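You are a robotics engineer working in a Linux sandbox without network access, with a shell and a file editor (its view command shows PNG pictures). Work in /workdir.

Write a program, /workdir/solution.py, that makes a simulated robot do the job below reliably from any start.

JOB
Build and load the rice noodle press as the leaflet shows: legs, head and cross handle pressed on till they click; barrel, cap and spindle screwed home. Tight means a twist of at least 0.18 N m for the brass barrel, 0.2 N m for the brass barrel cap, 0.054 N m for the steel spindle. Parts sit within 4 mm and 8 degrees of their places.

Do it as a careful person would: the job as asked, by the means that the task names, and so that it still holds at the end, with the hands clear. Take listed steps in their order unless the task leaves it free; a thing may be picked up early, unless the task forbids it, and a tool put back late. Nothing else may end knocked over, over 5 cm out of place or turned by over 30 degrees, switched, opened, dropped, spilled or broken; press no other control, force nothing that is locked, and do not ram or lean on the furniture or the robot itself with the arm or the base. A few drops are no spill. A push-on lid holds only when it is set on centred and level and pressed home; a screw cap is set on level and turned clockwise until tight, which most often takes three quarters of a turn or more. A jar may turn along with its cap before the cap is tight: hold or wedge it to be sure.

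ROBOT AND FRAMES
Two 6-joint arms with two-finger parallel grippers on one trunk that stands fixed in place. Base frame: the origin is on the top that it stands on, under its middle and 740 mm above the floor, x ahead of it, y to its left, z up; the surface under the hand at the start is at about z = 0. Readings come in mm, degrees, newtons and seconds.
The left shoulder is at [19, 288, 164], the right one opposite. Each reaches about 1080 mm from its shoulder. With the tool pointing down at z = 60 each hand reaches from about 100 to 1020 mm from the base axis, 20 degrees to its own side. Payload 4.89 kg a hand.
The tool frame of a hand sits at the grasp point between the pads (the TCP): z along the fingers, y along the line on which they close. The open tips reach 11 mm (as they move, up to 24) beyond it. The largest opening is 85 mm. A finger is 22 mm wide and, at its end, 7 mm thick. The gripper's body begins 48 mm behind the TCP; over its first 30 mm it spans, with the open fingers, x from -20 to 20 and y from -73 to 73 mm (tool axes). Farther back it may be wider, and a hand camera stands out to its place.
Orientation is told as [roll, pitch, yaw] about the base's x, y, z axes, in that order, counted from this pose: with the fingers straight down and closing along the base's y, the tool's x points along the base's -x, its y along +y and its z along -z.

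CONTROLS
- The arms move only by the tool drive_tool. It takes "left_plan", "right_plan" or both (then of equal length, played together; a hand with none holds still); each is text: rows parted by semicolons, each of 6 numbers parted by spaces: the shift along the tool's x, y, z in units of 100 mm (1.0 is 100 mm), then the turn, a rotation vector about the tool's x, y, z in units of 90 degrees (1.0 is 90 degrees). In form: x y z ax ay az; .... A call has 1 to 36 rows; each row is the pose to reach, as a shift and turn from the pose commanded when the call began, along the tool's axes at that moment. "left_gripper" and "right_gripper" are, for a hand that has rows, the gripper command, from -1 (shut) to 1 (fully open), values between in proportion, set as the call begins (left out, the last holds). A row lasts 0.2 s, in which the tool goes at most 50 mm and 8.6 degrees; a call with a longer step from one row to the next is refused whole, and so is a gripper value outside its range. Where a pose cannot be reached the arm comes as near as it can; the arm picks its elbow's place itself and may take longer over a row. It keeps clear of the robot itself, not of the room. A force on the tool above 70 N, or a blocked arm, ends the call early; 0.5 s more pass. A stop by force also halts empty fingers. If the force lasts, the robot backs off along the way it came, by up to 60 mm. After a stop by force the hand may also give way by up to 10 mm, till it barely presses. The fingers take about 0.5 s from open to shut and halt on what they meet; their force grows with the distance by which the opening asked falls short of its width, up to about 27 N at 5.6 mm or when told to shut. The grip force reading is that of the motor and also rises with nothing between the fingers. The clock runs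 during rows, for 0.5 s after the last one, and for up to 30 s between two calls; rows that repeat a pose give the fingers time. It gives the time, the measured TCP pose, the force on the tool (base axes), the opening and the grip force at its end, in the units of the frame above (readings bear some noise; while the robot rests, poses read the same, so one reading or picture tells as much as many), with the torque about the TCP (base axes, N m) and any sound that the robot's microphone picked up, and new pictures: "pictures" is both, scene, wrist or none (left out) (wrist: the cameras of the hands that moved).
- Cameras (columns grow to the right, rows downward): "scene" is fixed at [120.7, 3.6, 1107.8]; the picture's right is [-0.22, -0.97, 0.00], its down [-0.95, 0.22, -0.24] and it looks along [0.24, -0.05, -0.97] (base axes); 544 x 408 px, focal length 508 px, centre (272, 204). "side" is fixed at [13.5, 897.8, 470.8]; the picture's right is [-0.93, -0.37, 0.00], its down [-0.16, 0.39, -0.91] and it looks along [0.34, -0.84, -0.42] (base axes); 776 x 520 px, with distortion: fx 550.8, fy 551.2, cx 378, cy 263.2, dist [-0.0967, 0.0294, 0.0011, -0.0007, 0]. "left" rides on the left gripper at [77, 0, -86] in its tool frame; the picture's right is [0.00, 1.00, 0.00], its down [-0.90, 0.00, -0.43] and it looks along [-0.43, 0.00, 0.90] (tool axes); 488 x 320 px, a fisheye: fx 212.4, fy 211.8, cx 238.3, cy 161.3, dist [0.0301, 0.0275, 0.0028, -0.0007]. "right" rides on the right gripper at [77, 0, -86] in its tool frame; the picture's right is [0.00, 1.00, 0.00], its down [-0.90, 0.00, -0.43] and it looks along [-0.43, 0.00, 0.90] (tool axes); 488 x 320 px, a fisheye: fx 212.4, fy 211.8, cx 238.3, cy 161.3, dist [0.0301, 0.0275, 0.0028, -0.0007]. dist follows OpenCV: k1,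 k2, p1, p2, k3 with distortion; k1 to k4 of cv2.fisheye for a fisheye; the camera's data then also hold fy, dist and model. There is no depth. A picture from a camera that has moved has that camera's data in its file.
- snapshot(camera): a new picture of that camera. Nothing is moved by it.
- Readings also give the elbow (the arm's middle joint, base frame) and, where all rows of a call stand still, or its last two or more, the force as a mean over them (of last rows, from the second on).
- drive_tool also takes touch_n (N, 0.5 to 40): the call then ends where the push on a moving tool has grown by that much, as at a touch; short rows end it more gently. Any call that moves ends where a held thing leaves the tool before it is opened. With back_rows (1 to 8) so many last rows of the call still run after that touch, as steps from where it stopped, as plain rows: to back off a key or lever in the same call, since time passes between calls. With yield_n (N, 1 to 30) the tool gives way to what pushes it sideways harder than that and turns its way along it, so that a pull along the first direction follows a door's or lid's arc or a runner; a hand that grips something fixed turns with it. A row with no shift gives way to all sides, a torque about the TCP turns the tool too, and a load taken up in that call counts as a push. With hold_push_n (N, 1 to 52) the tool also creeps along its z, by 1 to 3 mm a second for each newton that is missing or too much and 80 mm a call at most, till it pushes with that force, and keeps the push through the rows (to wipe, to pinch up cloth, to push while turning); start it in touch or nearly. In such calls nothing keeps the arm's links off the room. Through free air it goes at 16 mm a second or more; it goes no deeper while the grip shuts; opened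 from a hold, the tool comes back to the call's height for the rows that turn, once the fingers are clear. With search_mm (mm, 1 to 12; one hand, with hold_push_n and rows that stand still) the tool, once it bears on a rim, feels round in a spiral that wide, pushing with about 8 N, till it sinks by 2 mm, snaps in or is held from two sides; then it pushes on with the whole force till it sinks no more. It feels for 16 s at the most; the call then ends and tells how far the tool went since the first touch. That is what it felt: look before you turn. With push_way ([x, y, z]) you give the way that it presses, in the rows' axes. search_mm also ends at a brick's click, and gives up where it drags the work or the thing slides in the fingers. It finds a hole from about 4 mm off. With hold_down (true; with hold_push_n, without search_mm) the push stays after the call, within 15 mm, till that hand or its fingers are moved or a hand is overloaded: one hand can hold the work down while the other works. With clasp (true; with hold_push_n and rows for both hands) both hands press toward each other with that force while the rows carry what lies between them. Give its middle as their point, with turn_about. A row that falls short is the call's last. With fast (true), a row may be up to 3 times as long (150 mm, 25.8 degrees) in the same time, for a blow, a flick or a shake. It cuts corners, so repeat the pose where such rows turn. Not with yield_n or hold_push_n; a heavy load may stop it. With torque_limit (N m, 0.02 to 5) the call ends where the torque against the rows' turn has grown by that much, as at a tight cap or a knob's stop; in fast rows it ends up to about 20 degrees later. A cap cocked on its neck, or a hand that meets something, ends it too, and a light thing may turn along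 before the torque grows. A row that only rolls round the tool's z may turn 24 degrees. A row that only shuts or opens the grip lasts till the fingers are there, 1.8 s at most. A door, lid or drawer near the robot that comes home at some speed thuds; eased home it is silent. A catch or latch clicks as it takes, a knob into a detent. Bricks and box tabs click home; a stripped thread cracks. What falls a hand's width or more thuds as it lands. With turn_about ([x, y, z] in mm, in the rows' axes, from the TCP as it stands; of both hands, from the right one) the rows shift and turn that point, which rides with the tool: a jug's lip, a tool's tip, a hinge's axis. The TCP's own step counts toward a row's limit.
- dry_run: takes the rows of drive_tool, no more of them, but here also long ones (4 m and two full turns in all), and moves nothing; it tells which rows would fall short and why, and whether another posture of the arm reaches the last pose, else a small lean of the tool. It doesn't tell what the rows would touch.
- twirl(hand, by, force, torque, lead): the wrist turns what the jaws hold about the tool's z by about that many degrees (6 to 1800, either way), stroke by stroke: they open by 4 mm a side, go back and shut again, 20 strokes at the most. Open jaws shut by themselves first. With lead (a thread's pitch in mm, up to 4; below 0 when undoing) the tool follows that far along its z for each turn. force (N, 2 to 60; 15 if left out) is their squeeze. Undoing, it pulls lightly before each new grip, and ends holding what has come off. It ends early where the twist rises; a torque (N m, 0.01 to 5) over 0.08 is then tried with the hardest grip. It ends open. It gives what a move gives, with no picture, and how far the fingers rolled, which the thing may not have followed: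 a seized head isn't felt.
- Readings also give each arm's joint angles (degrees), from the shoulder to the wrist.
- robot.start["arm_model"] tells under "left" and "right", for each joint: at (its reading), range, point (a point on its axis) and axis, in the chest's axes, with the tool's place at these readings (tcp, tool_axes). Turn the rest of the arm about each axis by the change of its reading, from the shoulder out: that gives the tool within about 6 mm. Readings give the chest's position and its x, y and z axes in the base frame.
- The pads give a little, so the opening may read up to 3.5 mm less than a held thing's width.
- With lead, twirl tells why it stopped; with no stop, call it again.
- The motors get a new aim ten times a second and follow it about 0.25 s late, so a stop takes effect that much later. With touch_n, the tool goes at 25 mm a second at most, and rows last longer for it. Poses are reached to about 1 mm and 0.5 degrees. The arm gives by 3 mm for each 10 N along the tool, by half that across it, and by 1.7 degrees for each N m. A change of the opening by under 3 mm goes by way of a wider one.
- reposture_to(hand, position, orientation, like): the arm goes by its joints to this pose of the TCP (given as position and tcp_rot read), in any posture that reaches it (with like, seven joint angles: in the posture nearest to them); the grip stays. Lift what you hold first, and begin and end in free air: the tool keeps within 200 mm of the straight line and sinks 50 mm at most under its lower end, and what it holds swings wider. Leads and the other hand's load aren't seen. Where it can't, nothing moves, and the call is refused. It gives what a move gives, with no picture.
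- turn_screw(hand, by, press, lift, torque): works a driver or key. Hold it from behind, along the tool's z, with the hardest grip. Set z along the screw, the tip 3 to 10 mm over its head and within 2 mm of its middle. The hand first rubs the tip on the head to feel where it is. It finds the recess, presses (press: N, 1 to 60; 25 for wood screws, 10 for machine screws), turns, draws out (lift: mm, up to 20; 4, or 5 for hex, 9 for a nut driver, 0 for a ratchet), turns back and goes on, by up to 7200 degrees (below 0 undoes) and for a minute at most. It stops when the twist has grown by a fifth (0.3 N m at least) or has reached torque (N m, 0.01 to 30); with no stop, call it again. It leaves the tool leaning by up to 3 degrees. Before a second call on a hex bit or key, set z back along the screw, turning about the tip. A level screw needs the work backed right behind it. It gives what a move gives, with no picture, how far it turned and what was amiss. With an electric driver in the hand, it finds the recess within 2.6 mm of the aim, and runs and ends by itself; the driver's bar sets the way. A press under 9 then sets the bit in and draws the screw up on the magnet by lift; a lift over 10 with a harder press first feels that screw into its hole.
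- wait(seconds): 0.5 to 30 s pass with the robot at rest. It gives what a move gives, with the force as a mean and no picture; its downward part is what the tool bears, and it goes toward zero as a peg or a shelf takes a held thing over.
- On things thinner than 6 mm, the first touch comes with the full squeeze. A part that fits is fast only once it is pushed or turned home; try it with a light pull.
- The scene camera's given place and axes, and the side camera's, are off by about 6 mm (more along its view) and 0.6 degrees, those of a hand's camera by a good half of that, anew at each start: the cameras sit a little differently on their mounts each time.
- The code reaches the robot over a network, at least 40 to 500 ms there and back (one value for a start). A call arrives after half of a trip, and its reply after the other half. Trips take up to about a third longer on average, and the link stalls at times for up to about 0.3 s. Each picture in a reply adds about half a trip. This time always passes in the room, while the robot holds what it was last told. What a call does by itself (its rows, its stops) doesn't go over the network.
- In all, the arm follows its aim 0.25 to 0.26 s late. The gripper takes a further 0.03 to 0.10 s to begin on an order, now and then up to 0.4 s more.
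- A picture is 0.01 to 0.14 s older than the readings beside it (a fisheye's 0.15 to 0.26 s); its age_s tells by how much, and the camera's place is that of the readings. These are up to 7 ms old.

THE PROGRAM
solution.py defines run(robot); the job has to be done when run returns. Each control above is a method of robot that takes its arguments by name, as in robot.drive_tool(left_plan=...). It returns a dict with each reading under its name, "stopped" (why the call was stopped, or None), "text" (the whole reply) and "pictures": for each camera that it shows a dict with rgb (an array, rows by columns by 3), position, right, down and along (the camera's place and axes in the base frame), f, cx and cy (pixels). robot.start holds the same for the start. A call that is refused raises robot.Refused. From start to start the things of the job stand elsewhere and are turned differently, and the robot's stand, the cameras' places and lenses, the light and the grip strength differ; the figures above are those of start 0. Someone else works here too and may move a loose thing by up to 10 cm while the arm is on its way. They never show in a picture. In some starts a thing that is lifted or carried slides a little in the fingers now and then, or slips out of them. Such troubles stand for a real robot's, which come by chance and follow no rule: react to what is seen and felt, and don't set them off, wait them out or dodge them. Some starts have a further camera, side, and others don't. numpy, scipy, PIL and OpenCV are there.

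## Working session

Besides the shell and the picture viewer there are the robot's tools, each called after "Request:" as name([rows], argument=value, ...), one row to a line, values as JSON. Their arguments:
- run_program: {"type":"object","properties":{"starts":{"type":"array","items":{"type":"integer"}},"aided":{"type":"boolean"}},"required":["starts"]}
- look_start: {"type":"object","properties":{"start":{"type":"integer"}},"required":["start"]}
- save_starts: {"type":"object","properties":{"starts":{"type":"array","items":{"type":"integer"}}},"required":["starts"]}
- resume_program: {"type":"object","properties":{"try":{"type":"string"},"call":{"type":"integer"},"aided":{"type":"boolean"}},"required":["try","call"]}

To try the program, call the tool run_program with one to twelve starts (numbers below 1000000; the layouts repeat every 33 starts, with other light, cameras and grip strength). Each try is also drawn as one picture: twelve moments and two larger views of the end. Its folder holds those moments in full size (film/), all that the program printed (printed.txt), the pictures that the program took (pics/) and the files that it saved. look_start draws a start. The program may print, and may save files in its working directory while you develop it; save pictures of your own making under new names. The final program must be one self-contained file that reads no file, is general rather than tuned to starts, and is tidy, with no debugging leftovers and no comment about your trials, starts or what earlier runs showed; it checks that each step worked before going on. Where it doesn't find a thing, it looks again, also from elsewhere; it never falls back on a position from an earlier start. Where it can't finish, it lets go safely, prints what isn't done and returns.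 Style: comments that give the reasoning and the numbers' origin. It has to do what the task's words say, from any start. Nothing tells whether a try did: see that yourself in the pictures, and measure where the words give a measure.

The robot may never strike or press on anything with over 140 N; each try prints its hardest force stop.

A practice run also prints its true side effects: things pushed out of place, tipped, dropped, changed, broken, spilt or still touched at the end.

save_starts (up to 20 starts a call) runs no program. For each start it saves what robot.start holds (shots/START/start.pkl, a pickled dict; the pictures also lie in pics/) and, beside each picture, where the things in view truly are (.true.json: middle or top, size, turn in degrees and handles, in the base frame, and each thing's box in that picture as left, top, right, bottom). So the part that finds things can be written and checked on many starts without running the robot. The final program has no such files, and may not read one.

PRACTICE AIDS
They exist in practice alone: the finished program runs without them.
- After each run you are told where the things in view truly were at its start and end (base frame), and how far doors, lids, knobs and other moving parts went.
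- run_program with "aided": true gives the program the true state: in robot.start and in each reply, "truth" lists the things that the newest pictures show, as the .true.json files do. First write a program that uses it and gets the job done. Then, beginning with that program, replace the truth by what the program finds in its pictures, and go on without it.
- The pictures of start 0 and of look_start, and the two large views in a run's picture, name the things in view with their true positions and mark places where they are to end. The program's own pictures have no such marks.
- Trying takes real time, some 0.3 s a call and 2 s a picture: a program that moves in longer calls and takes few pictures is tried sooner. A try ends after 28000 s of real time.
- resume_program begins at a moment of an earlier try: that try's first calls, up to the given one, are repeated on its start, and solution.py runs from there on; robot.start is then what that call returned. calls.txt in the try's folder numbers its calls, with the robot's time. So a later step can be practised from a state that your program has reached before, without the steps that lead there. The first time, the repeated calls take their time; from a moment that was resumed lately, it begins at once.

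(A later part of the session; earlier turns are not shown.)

```bash
cd /workdir && ls && wc -l src/*.py dev/*.py
```

```text
dev
pics
runs
shots
solution.py
src
start0
truth.py
   206 src/s1_geometry.py
   218 src/s2_shapes.py
   404 src/s3_vision.py
   299 src/s4_motion.py
   148 src/s5_planning.py
   571 src/s6_job.py
    30 dev/base0.py
    40 dev/cam.py
    47 dev/colors.py
    18 dev/crops.py
    32 dev/dims.py
    59 dev/ds.py
    54 dev/kin.py
    38 dev/main_data.py
    68 dev/main_dev.py
    19 dev/main_dry.py
    34 dev/main_mech1.py
     9 dev/main_mech2.py
    23 dev/main_mech3.py
    15 dev/mont.py
    33 dev/plan_test.py
    97 dev/pre.py
  2462 total
```

```bash
cd /workdir && cat src/s1_geometry.py && cat src/s4_motion.py
```

```text
"""Builds and loads the rice noodle press in the order of its leaflet.

Lengths are mm, angles degrees, poses 4 x 4 matrices in the base frame. The parts are found and
measured with the two hand cameras, since the fixed cameras may stand anywhere.
"""
import itertools
from collections import namedtuple

import cv2
import numpy as np
from scipy import ndimage
from scipy.spatial.transform import Rotation

X, Y, Z = np.eye(3)
SIDES = ("left", "right")


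class Trouble(Exception):
    """A step has not worked; the text tells how."""


class Slipped(Trouble):
    """A part has left the fingers."""


# ---------------------------------------------------------------------------------- geometry

def unit(v):
    return v / (np.linalg.norm(v, axis=-1, keepdims=True) + 1e-12)


def dot(a, b):
    return (a * b).sum(-1)


def shift(*v):
    pose = np.eye(4)
    pose[:3, 3] = v[0] if len(v) == 1 else v
    return pose


def turn(vector):
    pose = np.eye(4)
    pose[:3, :3] = Rotation.from_rotvec(vector, degrees=True).as_matrix()
    return pose


def turn_of(pose):
    return Rotation.from_matrix(pose[:3, :3]).as_rotvec(degrees=True)


def inverse(pose):
    out = np.eye(4)
    out[:3, :3] = pose[:3, :3].T
    out[:3, 3] = -pose[:3, :3].T @ pose[:3, 3]
    return out


def apply(pose, points):
    return np.asarray(points, float) @ pose[:3, :3].T + pose[:3, 3]


def angle_between(a, b):
    return np.degrees(np.arccos(np.clip(unit(a) @ unit(b), -1, 1)))


def tilt_of(pose):
    return angle_between(pose[:3, 2], Z)


def yaw_of(pose):
    return np.degrees(np.arctan2(pose[1, 0], pose[0, 0]))


def wrap(angle, period=360.0):
    return (angle + period / 2) % period - period / 2


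def heading(angle):
    angle = np.radians(angle)
    return np.stack([np.cos(angle), np.sin(angle), 0 * angle], -1)


def gap(a, b):
    return np.linalg.norm(a[:3, 3] - b[:3, 3])


def blend(a, b, share):
    pose = a @ turn(turn_of(inverse(a) @ b) * share)
    pose[:3, 3] = a[:3, 3] + (b[:3, 3] - a[:3, 3]) * share
    return pose


DOWN = turn(180 * Y)  # the tool's axes at roll, pitch and yaw 0


def tool_pose(position, roll=0.0, pitch=0.0, yaw=0.0):
    return shift(position) @ turn(yaw * Z) @ turn(pitch * Y) @ turn(roll * X) @ DOWN


# ---------------------------------------------------------------------------------- the arms

# The right arm's chain as start["arm_model"] gives it; the left arm is its mirror image.
SHOULDER = np.array([60.0, -420.0, 164.0])
UPPER_ARM, FOREARM, OFFSET, WRIST, TOOL = 425.0, 392.0, 134.0, 100.0, 242.0
MIRROR = {"right": np.ones(3), "left": np.array([1.0, -1.0, 1.0])}
# Joint ranges less a few degrees. The elbow stops at 156, as dry_run refuses 159, and at 12 and
# the second wrist joint at 25 and 155 to stay off the poses where the arm could flip.
JOINT_LOW = np.array([-165.0, -90.0, 12.0, -60.0, 25.0, -170.0])
JOINT_HIGH = np.array([165.0, 108.0, 156.0, 267.0, 155.0, 170.0])


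def chain(side, joints):
    """Tool poses and link capsules (start, end, radius) for rows of six joint angles."""
    swing, lift, bend, pitch, yaw, roll = np.radians(np.atleast_2d(joints)).T[:, :, None]
    ahead = np.cos(swing) * X + np.sin(swing) * Y
    aside = np.cos(swing) * Y - np.sin(swing) * X

    def leaning(angle):
        return np.sin(angle) * ahead + np.cos(angle) * Z

    shoulder = SHOULDER + 0 * ahead
    elbow = shoulder + UPPER_ARM * leaning(lift)
    wrist = elbow + FOREARM * leaning(lift + bend)
    link = leaning(lift + bend - pitch + np.pi / 2)
    centre = wrist + OFFSET * aside + WRIST * link
    z = aside * np.cos(yaw) - leaning(lift + bend - pitch) * np.sin(yaw)
    x = -link * np.cos(roll) - np.cross(z, link) * np.sin(roll)
    flip = MIRROR[side]
    tool = np.zeros((len(z), 4, 4))
    tool[:, :3, 0], tool[:, :3, 2], tool[:, :3, 3] = x * flip, z * flip, (centre + TOOL * z) * flip
    tool[:, :3, 1], tool[:, 3, 3] = np.cross(tool[:, :3, 2], tool[:, :3, 0]), 1
    links = [  # the housings and tubes of this kind of arm, from the foot to the flange
        (shoulder - 150 * Z, shoulder - 140 * Z, 76), (shoulder - 100 * Z, shoulder + 20 * Z, 60),
        (shoulder + 38 * aside, shoulder + 158 * aside, 60),
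        (shoulder + 138 * aside, elbow + 138 * aside, 52),
        (elbow + 5 * aside, elbow + 147 * aside, 60), (elbow + 7 * aside, wrist + 7 * aside, 40),
        (wrist - 13 * aside, wrist + OFFSET * aside, 42),
        (wrist + OFFSET * aside - 10 * link, centre + 10 * link, 42),
        (centre - 20 * z, centre + 130 * z, 42)]
    return tool, [(a * flip, b * flip, radius) for a, b, radius in links]


def solve_arm(side, pose):
    """Joint angles for a tool pose in the posture that the arms start in, or None."""
    x, z, tcp = (pose[:3, k] * MIRROR[side] for k in (0, 2, 3))
    centre = tcp - TOOL * z - SHOULDER
    reach = np.hypot(centre[0], centre[1])
    if reach < OFFSET + 10:
        return None
    swing = np.degrees(np.arctan2(centre[1], centre[0]) - np.arcsin(OFFSET / reach))
    ahead, aside = heading(swing), heading(swing + 90)
    lean = np.arctan2(-z @ ahead, -z[2])
    link = ahead * np.cos(lean) - Z * np.sin(lean)
    out, up = (centre - WRIST * link) @ ahead, (centre - WRIST * link)[2]
    cosine = (out ** 2 + up ** 2 - UPPER_ARM ** 2 - FOREARM ** 2) / (2 * UPPER_ARM * FOREARM)
    if abs(cosine) > 1:
        return None
    bend = np.arccos(cosine)
    lift = np.arctan2(out, up) - np.arctan2(FOREARM * np.sin(bend), UPPER_ARM + FOREARM * cosine)
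    roll = np.arctan2(x @ np.cross(link, z), -x @ link)
    joints = np.r_[swing, np.degrees([lift, bend, lift + bend - lean, np.arccos(z @ aside), roll])]
    return joints if np.all((joints >= JOINT_LOW) & (joints <= JOINT_HIGH)) else None


FULL_OPEN = 85.0


def tip_reach(opening):
    """How far the finger tips lie beyond the TCP: 11 mm open, 24 mm shut, on 57 mm links."""
    return np.sqrt(57.0 ** 2 - (opening / 2 - 5) ** 2) - 32.5


def hand_spheres(opening):
    """The gripper and its camera as spheres (x, y, z, radius) in the tool frame."""
    tip, half = tip_reach(opening), opening / 2
    spheres = [(0, 0, -100, 40), (80, 0, -100, 21), (55, 0, -115, 12)]
    for sign in (-1, 1):
        spheres += [(x, sign * (half + 3.5), tip - back, 3.5)
                    for x in (-7.5, 0, 7.5) for back in (3.5, 10, 17, 24, 31)]
        spheres += [(x, sign * (half + 8), tip - 40, 9) for x in (-5, 5)]
        spheres += [(x, sign * (half + 12), tip - 54, 14) for x in (-5, 5)]
        spheres += [(0, sign * (0.6 * half + 28), tip - 72, 20), (0, sign * 22, -72, 24),
                    (8, sign * 12, -65, 14)]
    return np.array(spheres, float)


def link_spheres(links):
    """Capsules as rows of spheres: centres (poses, spheres, 3) and radii."""
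    centres, radii = [], []
    for start, end, radius in links:
        count = int(np.linalg.norm(end[0] - start[0]) / radius) + 2
        centres.append(start[:, None] + (end - start)[:, None] * np.linspace(0, 1, count)[:, None])
        radii += [radius] * count
    return np.concatenate(centres, 1), np.array(radii, float)


def capsule_distance(points, start, end, radius):
    run, offset = end - start, points - start
    share = np.clip((offset * run).sum(-1) / ((run * run).sum(-1) + 1e-9), 0, 1)
    return np.linalg.norm(offset - share[..., None] * run, axis=-1) - radius


def box_distance(points, low, high):
    over = np.maximum(low - points, points - high)
    return np.linalg.norm(np.maximum(over, 0), axis=-1) + np.minimum(over.max(-1), 0)


# ---------------------------------------------------------------------------------- the room

# The camera mast between the arms, as capsules: foot, plate, pole.
MAST = [((0, 0, 0), (0, 0, 40), 52), ((-85, 0, 100), (52, 0, 100), 32),
        ((0, 0, 105), (-180, 0, 850), 20)]
BACK_WALL, SHELF_FRONT, SHELF_UNDER = 730.0, 400.0, 650.0
LEAFLET_TOP = 265.0
SAFE_HEIGHT = 95.0  # over the tallest loose part: the legs in their holders reach 86


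class Room:
    """What the arms have to keep clear of. Until they are seen, walls and leaflet count as near."""

    def __init__(self):
        self.right_edge, self.left_edge = -545.0, 620.0
        self.things = {}

    def fixed_distance(self, points):
        x, y, z = np.moveaxis(points, -1, 0)
        # A wall stands just behind the table's right edge; on the left lies another's work.
        distance = np.minimum(y - self.right_edge + 10, BACK_WALL - x)
        distance = np.minimum(distance, np.maximum(self.left_edge + 70 - y,
                                                   z - np.where(x > 440, LEAFLET_TOP, 130)))
        distance = np.minimum(distance, np.maximum(SHELF_FRONT - x, SHELF_UNDER - z))
        for start, end, radius in MAST:
            mast = capsule_distance(points, np.array(start, float), np.array(end, float), radius)
            distance = np.minimum(distance, mast - 8)
        leaflet = self.things.get("leaflet")
        pose, half_width = (leaflet.pose, 210) if leaflet else (shift(460, 0, 0), 400)
        x, y, z = np.moveaxis(apply(inverse(pose), points), -1, 0)
        slope = np.radians(LEAFLET_SLOPE)
        easel = np.maximum(np.maximum(z * np.cos(slope) - x * np.sin(slope), z - LEAFLET_TOP),
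                           np.abs(y) - half_width)
        return np.minimum(distance, easel + 8)

    def thing_distance(self, points, radii, skip=()):
        """How far each row of spheres stays from the table and the things on it."""
        distance = points[..., 2] - radii
        for name, thing in self.things.items():
            near = np.linalg.norm(points - thing.centre, axis=-1) < thing.radius + radii + 40
            if name not in skip and name != "leaflet" and near.any():
                sizes = np.broadcast_to(radii, near.shape)[near]
                distance[near] = np.minimum(distance[near],
                                            thing.distance(points[near], sizes + 30) - sizes)
        return distance.min(1)


# ---------------------------------------------------------------------------------- moving

ROW_MM, ROW_DEGREES, ROWS = 45.0, 8.0, 36  # just under what one row and one call may hold
CAMERA_PLACE = np.array([77.0, 0.0, -86.0])  # in the tool frame
SIGHT = np.array([-0.36, 0.0, 0.933])  # a line of sight well clear of the fingers
# The controller halts the hand some way off the robot; by dry_run, these margins to the foot,
# column, shoulder, upper arm and forearm, and to the other arm, keep out of that zone.
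OWN_MARGINS, OTHER_MARGIN = {0: 28, 1: 37, 2: 27, 3: 35, 5: 15}, 37
PARK = solve_arm("right", tool_pose([290, -410, 540]))  # high, and short of the shelf


class Arm:
    """One arm: its readings, its commanded pose and moves that keep clear of the room."""

    def __init__(self, robot, side, room, readings):
        self.robot, self.side, self.room, self.readings = robot, side, room, readings
        self.other = None
        self.camera = Camera()
        self.aim = self.pose
        self.load = None  # the name of the part in the fingers
        self.hold = np.eye(4)  # that part's pose in the tool frame
        self.random = np.random.default_rng(0)

    def read(self, name):
        return self.readings[f"{self.side}_{name}"]

    @property
    def pose(self):
        return tool_pose(self.read("position"), *self.read("tcp_rot"))

    @property
    def joints(self):
        return np.delete(self.read("joint angles"), 2)  # the third reading is no joint

    @property
    def opening(self):
        return float(np.clip(self.read("grip_width"), 0, FULL_OPEN))

    @property
    def force(self):
        return np.array(self.read("contact_force"))

    def call(self, control, **arguments):
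        """Calls a control and keeps its readings. Joints snap as they take and pop as they give."""
        reply = getattr(self.robot, control)(**arguments)
        self.readings.update(reply)
        sounds = "".join(line for line in reply["text"].splitlines() if line.startswith("heard"))
        self.readings["clicked"] += sounds.count("snap") - sounds.count("pop")
        reply["snapped"] = "snap" in sounds
        if self.load:
            self.room.things[self.load].pose = self.pose @ self.hold
        return reply

    def look(self):
        picture = self.call("snapshot", camera=self.side)["pictures"][self.side]
        spheres = []
        for arm in (self, self.other):
            hand = hand_spheres(arm.opening) + (0, 0, 0, 1.5)
            hand = hand[hand[:, 0] < 50] if arm is self else hand
            centres, radii = link_spheres(chain(arm.side, arm.joints)[1][:6 if arm is self else 9])
            spheres += [np.c_[apply(arm.pose, hand[:, :3]), hand[:, 3]], np.c_[centres[0], radii]]
        return View(picture, self.camera, np.vstack(spheres))

    def clearance(self, joints, opening=None, skip=(), planning=False):
        """For each row of joints: the slack left over the margins to robot and room, the
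        distance to the things, and the height. Plans count on the other arm being parked."""
        tool, links = chain(self.side, joints)
        hand = hand_spheres(self.opening if opening is None else opening)
        if self.load and not planning:
            load = Thing(self.room.things[self.load].kind, self.hold).surface(14.0)
            hand = np.vstack([hand, np.c_[load, np.ones(len(load))]])
        centres, radii = link_spheres(links[2:])
        carried = np.einsum("nij,kj->nki", tool[:, :3, :3], hand[:, :3]) + tool[:, None, :3, 3]
        centres, radii = np.concatenate([centres, carried], 1), np.r_[radii, hand[:, 3]]
        slack = (self.room.fixed_distance(centres) - radii).min(1) - 12
        for link, margin in OWN_MARGINS.items():
            start, end, radius = links[link]
            count = len(hand) + 5 * (link < 5)  # with the last wrist housing, which ends the links
            apart = capsule_distance(centres[:, -count:], start[:, None], end[:, None], radius)
            slack = np.minimum(slack, (apart - radii[-count:]).min(1) - margin)
        tool, others = chain(self.other.side, PARK if planning else self.other.joints)
        others = [(a[0], b[0], r) for a, b, r in others]
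        others.append((apply(tool[0], (0, 0, -80)), apply(tool[0], (0, 0, -30)), 95))
        for start, end, radius in others:
            apart = capsule_distance(centres, start, end, radius) - radii
            slack = np.minimum(slack, apart.min(1) - OTHER_MARGIN)
        # The larger a sphere, the rougher it stands for the real shape.
        things = self.room.thing_distance(centres, 1.15 * radii - 0.5, (self.load, *skip))
        return slack, things, (centres[..., 2] - radii).min(1)

    def route(self, goal, opening):
        """Joint angles along a free way to the goal: direct, or by one or two poses between."""
        start = self.joints
        slack, things, height = self.clearance(np.array([start, goal]), opening)
        least = (min(0, slack.min()) - 1, min(25, 0.8 * things.min() - 1),
                 min(SAFE_HEIGHT, height.min() - 2))

        def between(a, b, step):
            return np.linspace(a, b, int(np.abs(b - a).max() / step) + 2)

        def clear(rows):
            return np.all([v >= b for v, b in zip(self.clearance(rows, opening), least)], 0)

        def free(a, b):
            return all(clear(between(a, b, step)).all() for step in (12, 2))

        def way(*points):
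            return np.vstack([between(a, b, 0.5) for a, b in zip(points, points[1:])])

        if free(start, goal):
            return way(start, goal)
        ends = chain(self.side, np.array([start, goal]))[0]
        vias = [solve_arm(self.side, shift(0, 0, up) @ end @ shift(0, 0, -back))
                for end in ends for up, back in ((40, 0), (100, 0), (0, 50), (50, 50))]
        for _ in range(300):
            share = self.random.uniform(-0.1, 1.1)
            place = blend(*ends, share)[:3, 3] + self.random.normal(0, 70, 3) + 50 * Z
            vias.append(solve_arm(self.side, tool_pose(place, *self.random.normal(0, 14, 2))))
            if vias[-1] is not None:
                vias[-1][5] = start[5] + (goal[5] - start[5]) * self.random.uniform()
        vias = np.array([via for via in vias if via is not None])
        vias = sorted(vias[clear(vias)],
                      key=lambda q: np.linalg.norm(q - start) + np.linalg.norm(q - goal))
        from_start, to_goal = [], []
        for via in vias[:70]:
            first, second = free(start, via), free(via, goal)
            if first and second:
                return way(start, via, goal)
            from_start += [via] * first
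            to_goal += [via] * second
        for a, b in itertools.product(from_start[:10], to_goal[:10]):
            if free(a, b):
                return way(start, a, b, goal)
        raise Trouble(f"the {self.side} arm finds no free way")

    def drive(self, poses, opening=None, **options):
        """One call of drive_tool through the poses; keeps track of the commanded pose."""
        steps = [inverse(self.aim) @ pose for pose in poses]
        rows = [np.r_[step[:3, 3] / 100, turn_of(step) / 90] for step in steps]
        options[f"{self.side}_plan"] = "; ".join(" ".join(f"{v:.5f}" for v in r) for r in rows)
        if opening is not None:
            options[f"{self.side}_gripper"] = float(np.clip(opening / FULL_OPEN * 2 - 1, -1, 1))
        reply = self.call("drive_tool", **options)
        astray = gap(self.pose, poses[-1]) > 7 + 0.3 * np.linalg.norm(self.force) \
            or np.linalg.norm(turn_of(inverse(self.pose) @ poses[-1])) > 3 \
            or "out of reach" in reply["text"]
        reply["arrived"] = not (reply["stopped"] or astray)
        self.aim = poses[-1] if reply["arrived"] and "hold_push_n" not in options else self.pose
        if "left the tool" in reply["text"] and self.load:
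            raise Slipped(f"the {self.load} has slipped out of the fingers")
        return reply

    def play(self, path, speed=1.0, rest=1, opening=None, **options):
        """Drives along a finely sampled path of poses, easing in and out."""
        steps = [max(gap(a, b) / ROW_MM, np.linalg.norm(turn_of(inverse(a) @ b)) / ROW_DEGREES)
                 for a, b in zip(path, path[1:])]
        done = np.r_[0, np.cumsum(steps)] + 1e-9 * np.arange(len(path))
        count = 1
        while True:
            k = np.arange(count)
            sizes = speed * np.minimum(1, np.minimum((k + 1) / 3, (count - k) / 4))
            if sizes.sum() >= done[-1]:
                break
            count += 1
        marks = np.interp(np.cumsum(sizes) / sizes.sum() * done[-1], done, np.arange(len(path)))
        lows = np.minimum(marks.astype(int), len(path) - 2)
        poses = [blend(path[low], path[low + 1], mark - low) for low, mark in zip(lows, marks)]
        poses += poses[-1:] * rest
        while True:
            count = 1  # a call's rows are rotation vectors, so it turns by less than half a turn
            while count < min(ROWS, len(poses)) and \
                    np.linalg.norm(turn_of(inverse(self.aim) @ poses[count])) < 170:
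                count += 1
            reply = self.drive(poses[:count], opening, **options)
            poses, opening = poses[count:], None
            if not poses or not reply["arrived"]:
                return reply

    def line(self, goal, speed=1.0, **options):
        return self.play([self.aim, goal], speed, **options)

    def go_to(self, joints, opening=None):
        """Goes to these joint angles through free air."""
        for _ in range(3):
            way = self.route(joints, self.opening if opening is None else max(opening, self.opening))
            path = [self.aim, *chain(self.side, way)[0][min(2, len(way) - 1):]]
            if self.play(path, rest=2, opening=opening)["arrived"]:
                return
        raise Trouble(f"the {self.side} arm is stopped on its way")

    def travel(self, goal, opening=None):
        """Goes to a pose through free air, once the other arm is parked."""
        joints = solve_arm(self.side, goal)
        if joints is None:
            raise Trouble(f"a pose is out of the {self.side} arm's reach")
        self.other.park()
        self.go_to(joints, opening)

    def park(self):
        if np.abs(self.joints - PARK)[:5].max() > 3:
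            self.go_to(PARK)

    def settle(self, goal, within=0.6):
        """The joints stick by a few mm after a move; small nudges take that out."""
        for _ in range(3):
            miss = inverse(self.pose) @ goal
            if np.linalg.norm(miss[:3, 3]) < within and np.linalg.norm(turn_of(miss)) < 0.6:
                break
            nudge = blend(np.eye(4), miss, 0.7)
            if np.linalg.norm(turn_of(miss)) < 0.45:
                nudge[:3, :3] = np.eye(3)
            self.line(self.aim @ nudge, 0.1, rest=0)

    def set_opening(self, opening):
        return self.drive([self.aim], opening)

    def back_off(self, distance=70.0):
        """Draws the hand back along its fingers, as far as that is free."""
        for share in (1, 0.7, 0.4):
            goal = self.aim @ shift(0, 0, -share * distance)
            joints = solve_arm(self.side, goal)
            if joints is not None and self.clearance(joints)[0][0] > -3:
                return self.line(goal, 0.4, rest=2)
        return self.line(shift(0, 0, 0.6 * distance) @ self.aim, 0.4, rest=2)

    def viewpoint(self, target, seen_from=(), distance=205.0):
        """The cost and the tool pose of a look at the target, from a direction well apart from
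        those in seen_from."""
        choices = []
        for yaw, pitch in itertools.product(range(0, 360, 20), (0, 15, 30, 45, -15, -30)):
            pose = tool_pose(np.zeros(3), 0, pitch, yaw)
            sight = pose[:3, :3] @ SIGHT
            pose[:3, 3] = target - distance * sight - pose[:3, :3] @ CAMERA_PLACE
            pose[:3, 3] -= sight * max(0, (SAFE_HEIGHT + 30 - pose[2, 3]) / -sight[2])
            joints = solve_arm(self.side, pose)
            if joints is not None:
                apart = min((angle_between(sight, old) for old in seen_from), default=45)
                cost = np.abs(joints - self.joints).max() + 8 * max(0, 36 - apart) + abs(pitch)
                choices.append((cost + 4 * max(0, angle_between(sight, -Z) - 35), pose, joints))
        choices.sort(key=lambda choice: choice[0])
        for cost, pose, joints in choices:
            slack, things, _ = self.clearance(joints, FULL_OPEN, planning=True)
            sight = np.linspace(apply(pose, CAMERA_PLACE), target, 20)[:-3]
            links = chain(self.side, joints)[1][:4] + chain(self.other.side, PARK)[1]
            hidden = any(capsule_distance(sight, a[0], b[0], r).min() < 10 for a, b, r in links)
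            if slack[0] > 0 and things[0] > 25 and not hidden \
                    and self.room.fixed_distance(sight).min() > 0 \
                    and self.room.thing_distance(sight[None], np.zeros(1))[0] > 0:
                return cost + 60 * (np.abs(self.other.joints - PARK)[:5].max() > 3), pose
        return np.inf, None
```

```bash
cd /workdir && cat src/s6_job.py | sed -n 1,300p
```

```text
# ---------------------------------------------------------------------------------- the bench

# Tool place, pitch and yaw for the right hand's first look round; the left hand's are mirrored.
# The last two turn the camera about, which shows up the error of its mount.
SURVEY = [((440, -370, 260), 5, 0), ((370, -375, 220), 30, 0), ((350, -250, 220), 30, 0),
          ((420, -220, 250), 0, 0), ((350, -110, 220), 30, 0), ((400, -60, 250), 0, 0),
          ((330, -60, 160), -10, -70), ((330, -60, 160), 10, 130)]
LEGS = ("leg 1", "leg 2", "leg 3")
LEAFLET_ORDER = (*LEGS, "dish", "head", "disc", "barrel", "dough", "piston", "cap", "spindle", "handle")


def kind_of(name):
    return "leg" if name in LEGS else name


class Bench:
    """Keeps track of where things are, by looking with the hands' cameras."""

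    def __init__(self, robot):
        self.room, self.readings = Room(), dict(robot.start, clicked=0)
        self.things = self.room.things
        self.arms = [Arm(robot, side, self.room, self.readings) for side in SIDES]
        self.arms[0].other, self.arms[1].other = self.arms[::-1]
        self.built = {}  # the parts in the press, with their poses on the base
        self.doubted, self.fallen = set(), set()

    def others(self, name):
        return [thing for other, thing in self.things.items() if other != name]

    def sweep(self, offset=0 * Z):
        views = []
        for arm in self.arms[::-1]:
            for place, pitch, yaw in SURVEY:
                mirror = MIRROR[arm.side]
                pose = tool_pose((place + offset) * mirror, 0, pitch, yaw * mirror[1])
                joints = solve_arm(arm.side, pose)
                if joints is None:
                    continue
                slack, things, _ = arm.clearance(joints, FULL_OPEN, planning=True)
                if slack[0] > 0 and things[0] > 25:
                    arm.travel(pose, None if arm.load else FULL_OPEN)
                    views.append(arm.look())
        return views

    def votes(self, views, centre=400 * X, reach=900.0):
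        """Votes over the table round a centre, and at which of their places a thing can be."""
        low = np.maximum(centre - reach, (30, self.room.right_edge, 0))
        high = np.minimum(centre + reach, (BACK_WALL, self.room.left_edge + 80, 0))
        votes = Votes(views, (*low[:2], 3), (*high[:2], 76), 4)
        x, y, _ = np.moveaxis(votes.points[0], -1, 0)
        return votes, (self.room.fixed_distance(votes.points[1]) > 5) & (y < self.room.left_edge + 10) \
            & (np.hypot(x - SHOULDER[0], abs(y) + SHOULDER[1]) > 80)

    def survey(self):
        views = self.sweep()
        for arm in self.arms:
            learn_table_colour([view for view in views if view.camera is arm.camera])
        self.room.right_edge, self.room.left_edge = table_edges(views)
        leaflet = find("leaflet", Votes(views, (400, -480, 10), (760, 480, 270), 12), views, [])
        if leaflet:
            self.things["leaflet"] = leaflet
        votes, allowed = self.votes(views)
        y = votes.points[0, ..., 1]
        for name, side in (("base", True), ("left board", y > 0), ("right board", y < 0)):
            self.take_note(name, find(name, votes, views, self.others(name), allowed & side), votes)
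        fixtures = [thing for thing in self.things.values() if thing.kind != "leaflet"]
        adjust(fixtures, views, cameras=[arm.camera for arm in self.arms], blurs=(4, 2, 1, 0.6))
        votes, allowed = self.votes(views)
        for thing in fixtures:
            votes.strike(thing)
        posts = [(name, "left board", holder) for name, holder in zip(LEGS, HOLDERS)]
        for name, board, post in posts + [(name, "right board", post) for name, post in POSTS.items()]:
            if board in self.things:
                level = shift(0, 0, POST_LEVELS[kind_of(name)])
                thing = Thing(kind_of(name), self.things[board].pose @ post @ level)
                thing.views, near = list(views), nearest_views(thing, views, 4)
                adjust([thing], near, self.others(name))
                if rate(thing, near, self.others(name)) > FAIR_SCORE:
                    self.take_note(name, thing, votes)
        # Large and distinct parts first, so that their votes don't mislead the search for the rest.
        for name in ("head", "dish", "barrel", "cap", "disc", "handle", "piston", "dough", "spindle", *LEGS):
            if name not in self.things:
                thing = find(kind_of(name), votes, views, self.others(name), allowed)
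                self.take_note(name, thing, votes)

    def take_note(self, name, thing, votes=None):
        if thing is None:
            self.doubted.add(name)
            return
        self.doubted.discard(name)
        if name == "base" and "base" in self.things:  # keep the sockets' numbers
            change = yaw_of(inverse(self.things["base"].pose) @ thing.pose)
            thing.pose = thing.pose @ turn((wrap(change, 120) - change) * Z)
        self.things[name] = thing
        if name == "base":
            for part, place in self.built.items():
                self.things[part].pose = thing.pose @ place
        if votes is not None:
            votes.strike(thing)

    def look_at(self, target, views=(), distance=205.0):
        """A new view of the target from another direction than these views have, in a list."""
        seen_from = [unit(target - view.eye) for view in views]
        arms = [arm for arm in self.arms if arm.load] or self.arms
        choices = [(*arm.viewpoint(target, seen_from, distance), arm) for arm in arms]
        _, pose, arm = min(choices, key=lambda choice: choice[0])
        if pose is None:
            return []
        arm.travel(pose, None if arm.load else FULL_OPEN)
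        return [arm.look()]

    def search(self, name):
        """Looks for a thing round its last place, from several sides; then all over the bench."""
        views, old = [], self.things.get(name)
        for attempt in range(0 if old else 2, 4):
            if attempt < 2:
                centre, reach = np.r_[old.centre[:2], 20], 130 + old.radius + 60 * attempt
                for _ in range(2):
                    views += self.look_at(centre, views, 230 + 40 * attempt + old.radius / 2)
            else:
                centre, reach = 400 * X, 900
                views += self.sweep((attempt - 2) * np.array([40, -50, 30]))
            if not views:
                continue
            others = [thing for other, thing in self.things.items() if other not in self.doubted | {name}]
            votes, allowed = self.votes(views, centre, reach)
            for other in others:
                if other.kind not in FIXTURES:
                    votes.strike(other)
            thing = find(kind_of(name), votes, views, others, allowed, name in self.fallen)
            if thing is not None:
                return self.take_note(name, thing)
        raise Trouble(f"the {name} is nowhere to be seen")

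    def clear_doubts(self):
        for name in sorted(self.doubted, key=lambda name: (name not in FIXTURES, name)):
            self.search(name)

    def inspect(self, name):
        """Two near views from different sides tell how a leaning or lying part really lies."""
        thing, views = self.things[name], []
        for _ in range(2):
            views += self.look_at(thing.centre, views)
        if views:
            votes, allowed = self.votes(views, thing.centre, thing.radius + 30)
            fits = [fit_from(thing, views, self.others(name)),
                    find(thing.kind, votes, views, self.others(name), allowed, name in self.fallen)]
            fits = [fit for fit in fits if fit is not None and fit.score > FAIR_SCORE]
            self.take_note(name, max(fits, key=lambda fit: fit.weight, default=None))
            self.things[name].inspected = True

    def as_seen(self, name, view):
        """The thing as this view alone places it, within a few mm of where it was; or None if
        too little of it would show."""
        thing, others = self.things[name], self.others(name)
        scans = scans_of(thing, [view], others, 2)
        if not scans or scans[0].count < 25 or scans[0].share < (0.25 if thing.kind in FIXTURES else 0.45):
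            return None
        trial = Thing(thing.kind, thing.pose)
        slide(trial, [view], others, grid(6, 6, 0, 2))
        adjust([trial], [view], others, blurs=(1.5, 0.7))
        rate(trial, [view], others)
        return trial

    def confirm(self, name, view):
        """Refines a thing's pose with a new view, or comes to doubt it."""
        thing, trial = self.things[name], self.as_seen(name, view)
        if trial is None:
            return
        if trial.score < 0.75 * FAIR_SCORE:
            self.doubted.add(name)
            return
        trial.views, trial.inspected = [view], thing.inspected
        if gap(trial.pose, thing.pose) < 2.5:  # it hasn't moved, so the older views still hold
            trial.views += thing.views
            trial.play = thing.play
            near = [view] + nearest_views(trial, thing.views, 2)
            adjust([trial], near, self.others(name), blurs=(1.0, 0.6))
        elif thing.play is LOOSE:
            trial.play, trial.inspected = LOOSE, False
        self.take_note(name, trial)

    def check_neighbours(self, name, view):
        """Anything near enough to have been moved into the hand's way has to be where it was."""
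        thing = self.things[name]
        for other, neighbour in list(self.things.items()):
            apart = np.linalg.norm(neighbour.centre - thing.centre) - neighbour.radius - thing.radius
            if other not in (name, "leaflet", *self.built) and apart < 130:
                trial = self.as_seen(other, view)
                if trial is not None and trial.score < 0.4 * FAIR_SCORE:
                    self.doubted.add(other)

    def fit_load(self, arm, view):
        """Measures how the part sits in the fingers. The pads centre it between them; along
        them it may be off a little, or by more if it has slid."""
        thing, others = self.things[arm.load], self.others(arm.load)
        closing, axis = arm.pose[:3, 1], thing.pose[:3, 2]
        pivot = apply(arm.pose, (0, 0, tip_reach(arm.opening) - 6))
        axes = np.array([unit(np.cross(closing, axis)), closing, axis])
        moves = np.block([[axes, np.zeros((3, 3))],
                          [np.radians(np.cross(axes, thing.centre - pivot)), axes]]).T
        spin = 1.0 * (thing.kind in ("head", "handle", "dish"))
        fits = []
        for spreads in ((1, 0.3, 0.5, 0.4, 1.5, 2 * spin), (4, 0.3, 5, 0.4, 8, 3 * spin)):
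            trial = Thing(thing.kind, thing.pose)
            trial.play = moves * spreads
            if thing.kind == "dish":  # pinched at its wall, it may also nod
                trial.play[:, 3] *= 8
            if fits:
                steps = itertools.product(range(-6, 7, 2), [0], range(-12, 7, 2), [0], range(-12, 13, 3), [0])
                slide(trial, [view], others, np.array(list(steps)) @ moves.T)
            adjust([trial], [view], others)
            rate(trial, [view], others)
            fits.append(trial)
        firm, slid = fits
        best = slid if slid.score > max(FAIR_SCORE, 1.15 * firm.score) else firm
        thing.pose, thing.score = best.pose, best.score
        arm.hold = inverse(arm.pose) @ best.pose

    def mate_offset(self, name, view):
        """How far the part that takes this one stands off the middle of the base."""
        mate = PARTS[kind_of(name)].mate
        if mate == "base":
            return 0 * Z
        trial = Thing(mate, self.things[mate].pose)
        trial.play = np.diag([1.5, 1.5, 0, 0, 0, 0])
        adjust([trial], [view], self.others(mate))
        return (trial.pose - self.things[mate].pose)[:3, 3]


# ---------------------------------------------------------------------------------- the job

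STROKE = 160.0


class Job(Bench):
    def seats(self, name):
        """The poses on the base that the part may take."""
        part = PARTS[kind_of(name)]
        # The leaflet shows the handle square to the line from the middle to one leg.
        frame = SOCKETS[LEGS.index(name)] if name in LEGS else turn(90 * Z * (name == "handle"))
        return [frame @ shift(0, 0, part.seat) @ turn(yaw * Z) for yaw in range(0, 360, part.symmetry)]

    def plan(self, name, shunned):
        """A move into the press; failing that, to a free spot where the part is handier.
        Returns the plan and whether it leads into the press."""
        thing = self.things[name]
        ends = [thing.pose]
        if thing.kind in ("leg", "dough", "piston", "disc"):  # these are alike at both ends
            ends = [end for end in (thing.pose, thing.pose @ shift(0, 0, thing.high[2]) @ turn(180 * X))
                    if end[2, 2] > -0.5]

        def cheapest(places, in_press):
            plans = []
            for thing.pose in ends:
                plans.append(plan_move(self.arms, name, places(), in_press, shunned))
            k = np.argmin([plan.cost for plan in plans])
            thing.pose = ends[k]
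            return plans[k]

        plan = cheapest(lambda: [self.things["base"].pose @ seat for seat in self.seats(name)], True)
        if plan.arm:
            return plan, True
        for upright, spot in itertools.product((True, False), free_spots(self.room, name)[:12:4]):
            def places():
                pose = np.eye(4) if upright else shift(-thing.centre) @ thing.pose
                rest = shift(spot - lowest(Thing(thing.kind, pose)) * Z)
                return [rest @ turn(yaw * Z) @ pose for yaw in range(0, 360, 15 if upright else 30)]
            plan = cheapest(places, False)
            if plan.arm:
                return plan, False
        raise Trouble(f"the {name} can't be grasped where it is")

    def take(self, name):
        """Picks the part up and returns the plan that it is held for."""
        shunned, kind = [], kind_of(name)
        width = PARTS[kind].width
        for _ in range(10):
            self.clear_doubts()
            if self.things[name].play is LOOSE and not self.things[name].inspected:
                self.inspect(name)
                continue
            plan, in_press = self.plan(name, shunned)
            arm, grasp = plan.arm, grasp_pose(kind, plan.grasp)
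            planned = self.things[name].pose @ grasp
            try:
                arm.travel(planned @ shift(0, 0, -HOVER), width + GAPE)
            except Trouble:
                shunned.append((arm.side, plan.grasp.tilt))
                continue
            view = arm.look()
            self.confirm(name, view)
            self.check_neighbours(name, view)
            tool = self.things[name].pose @ grasp
            if self.doubted or gap(tool, planned) > 8 or np.isinf(pick_costs(arm, name, [tool])[0]):
                continue
            if self.grip(arm, tool, width):
                arm.load, arm.hold = name, inverse(grasp)
```

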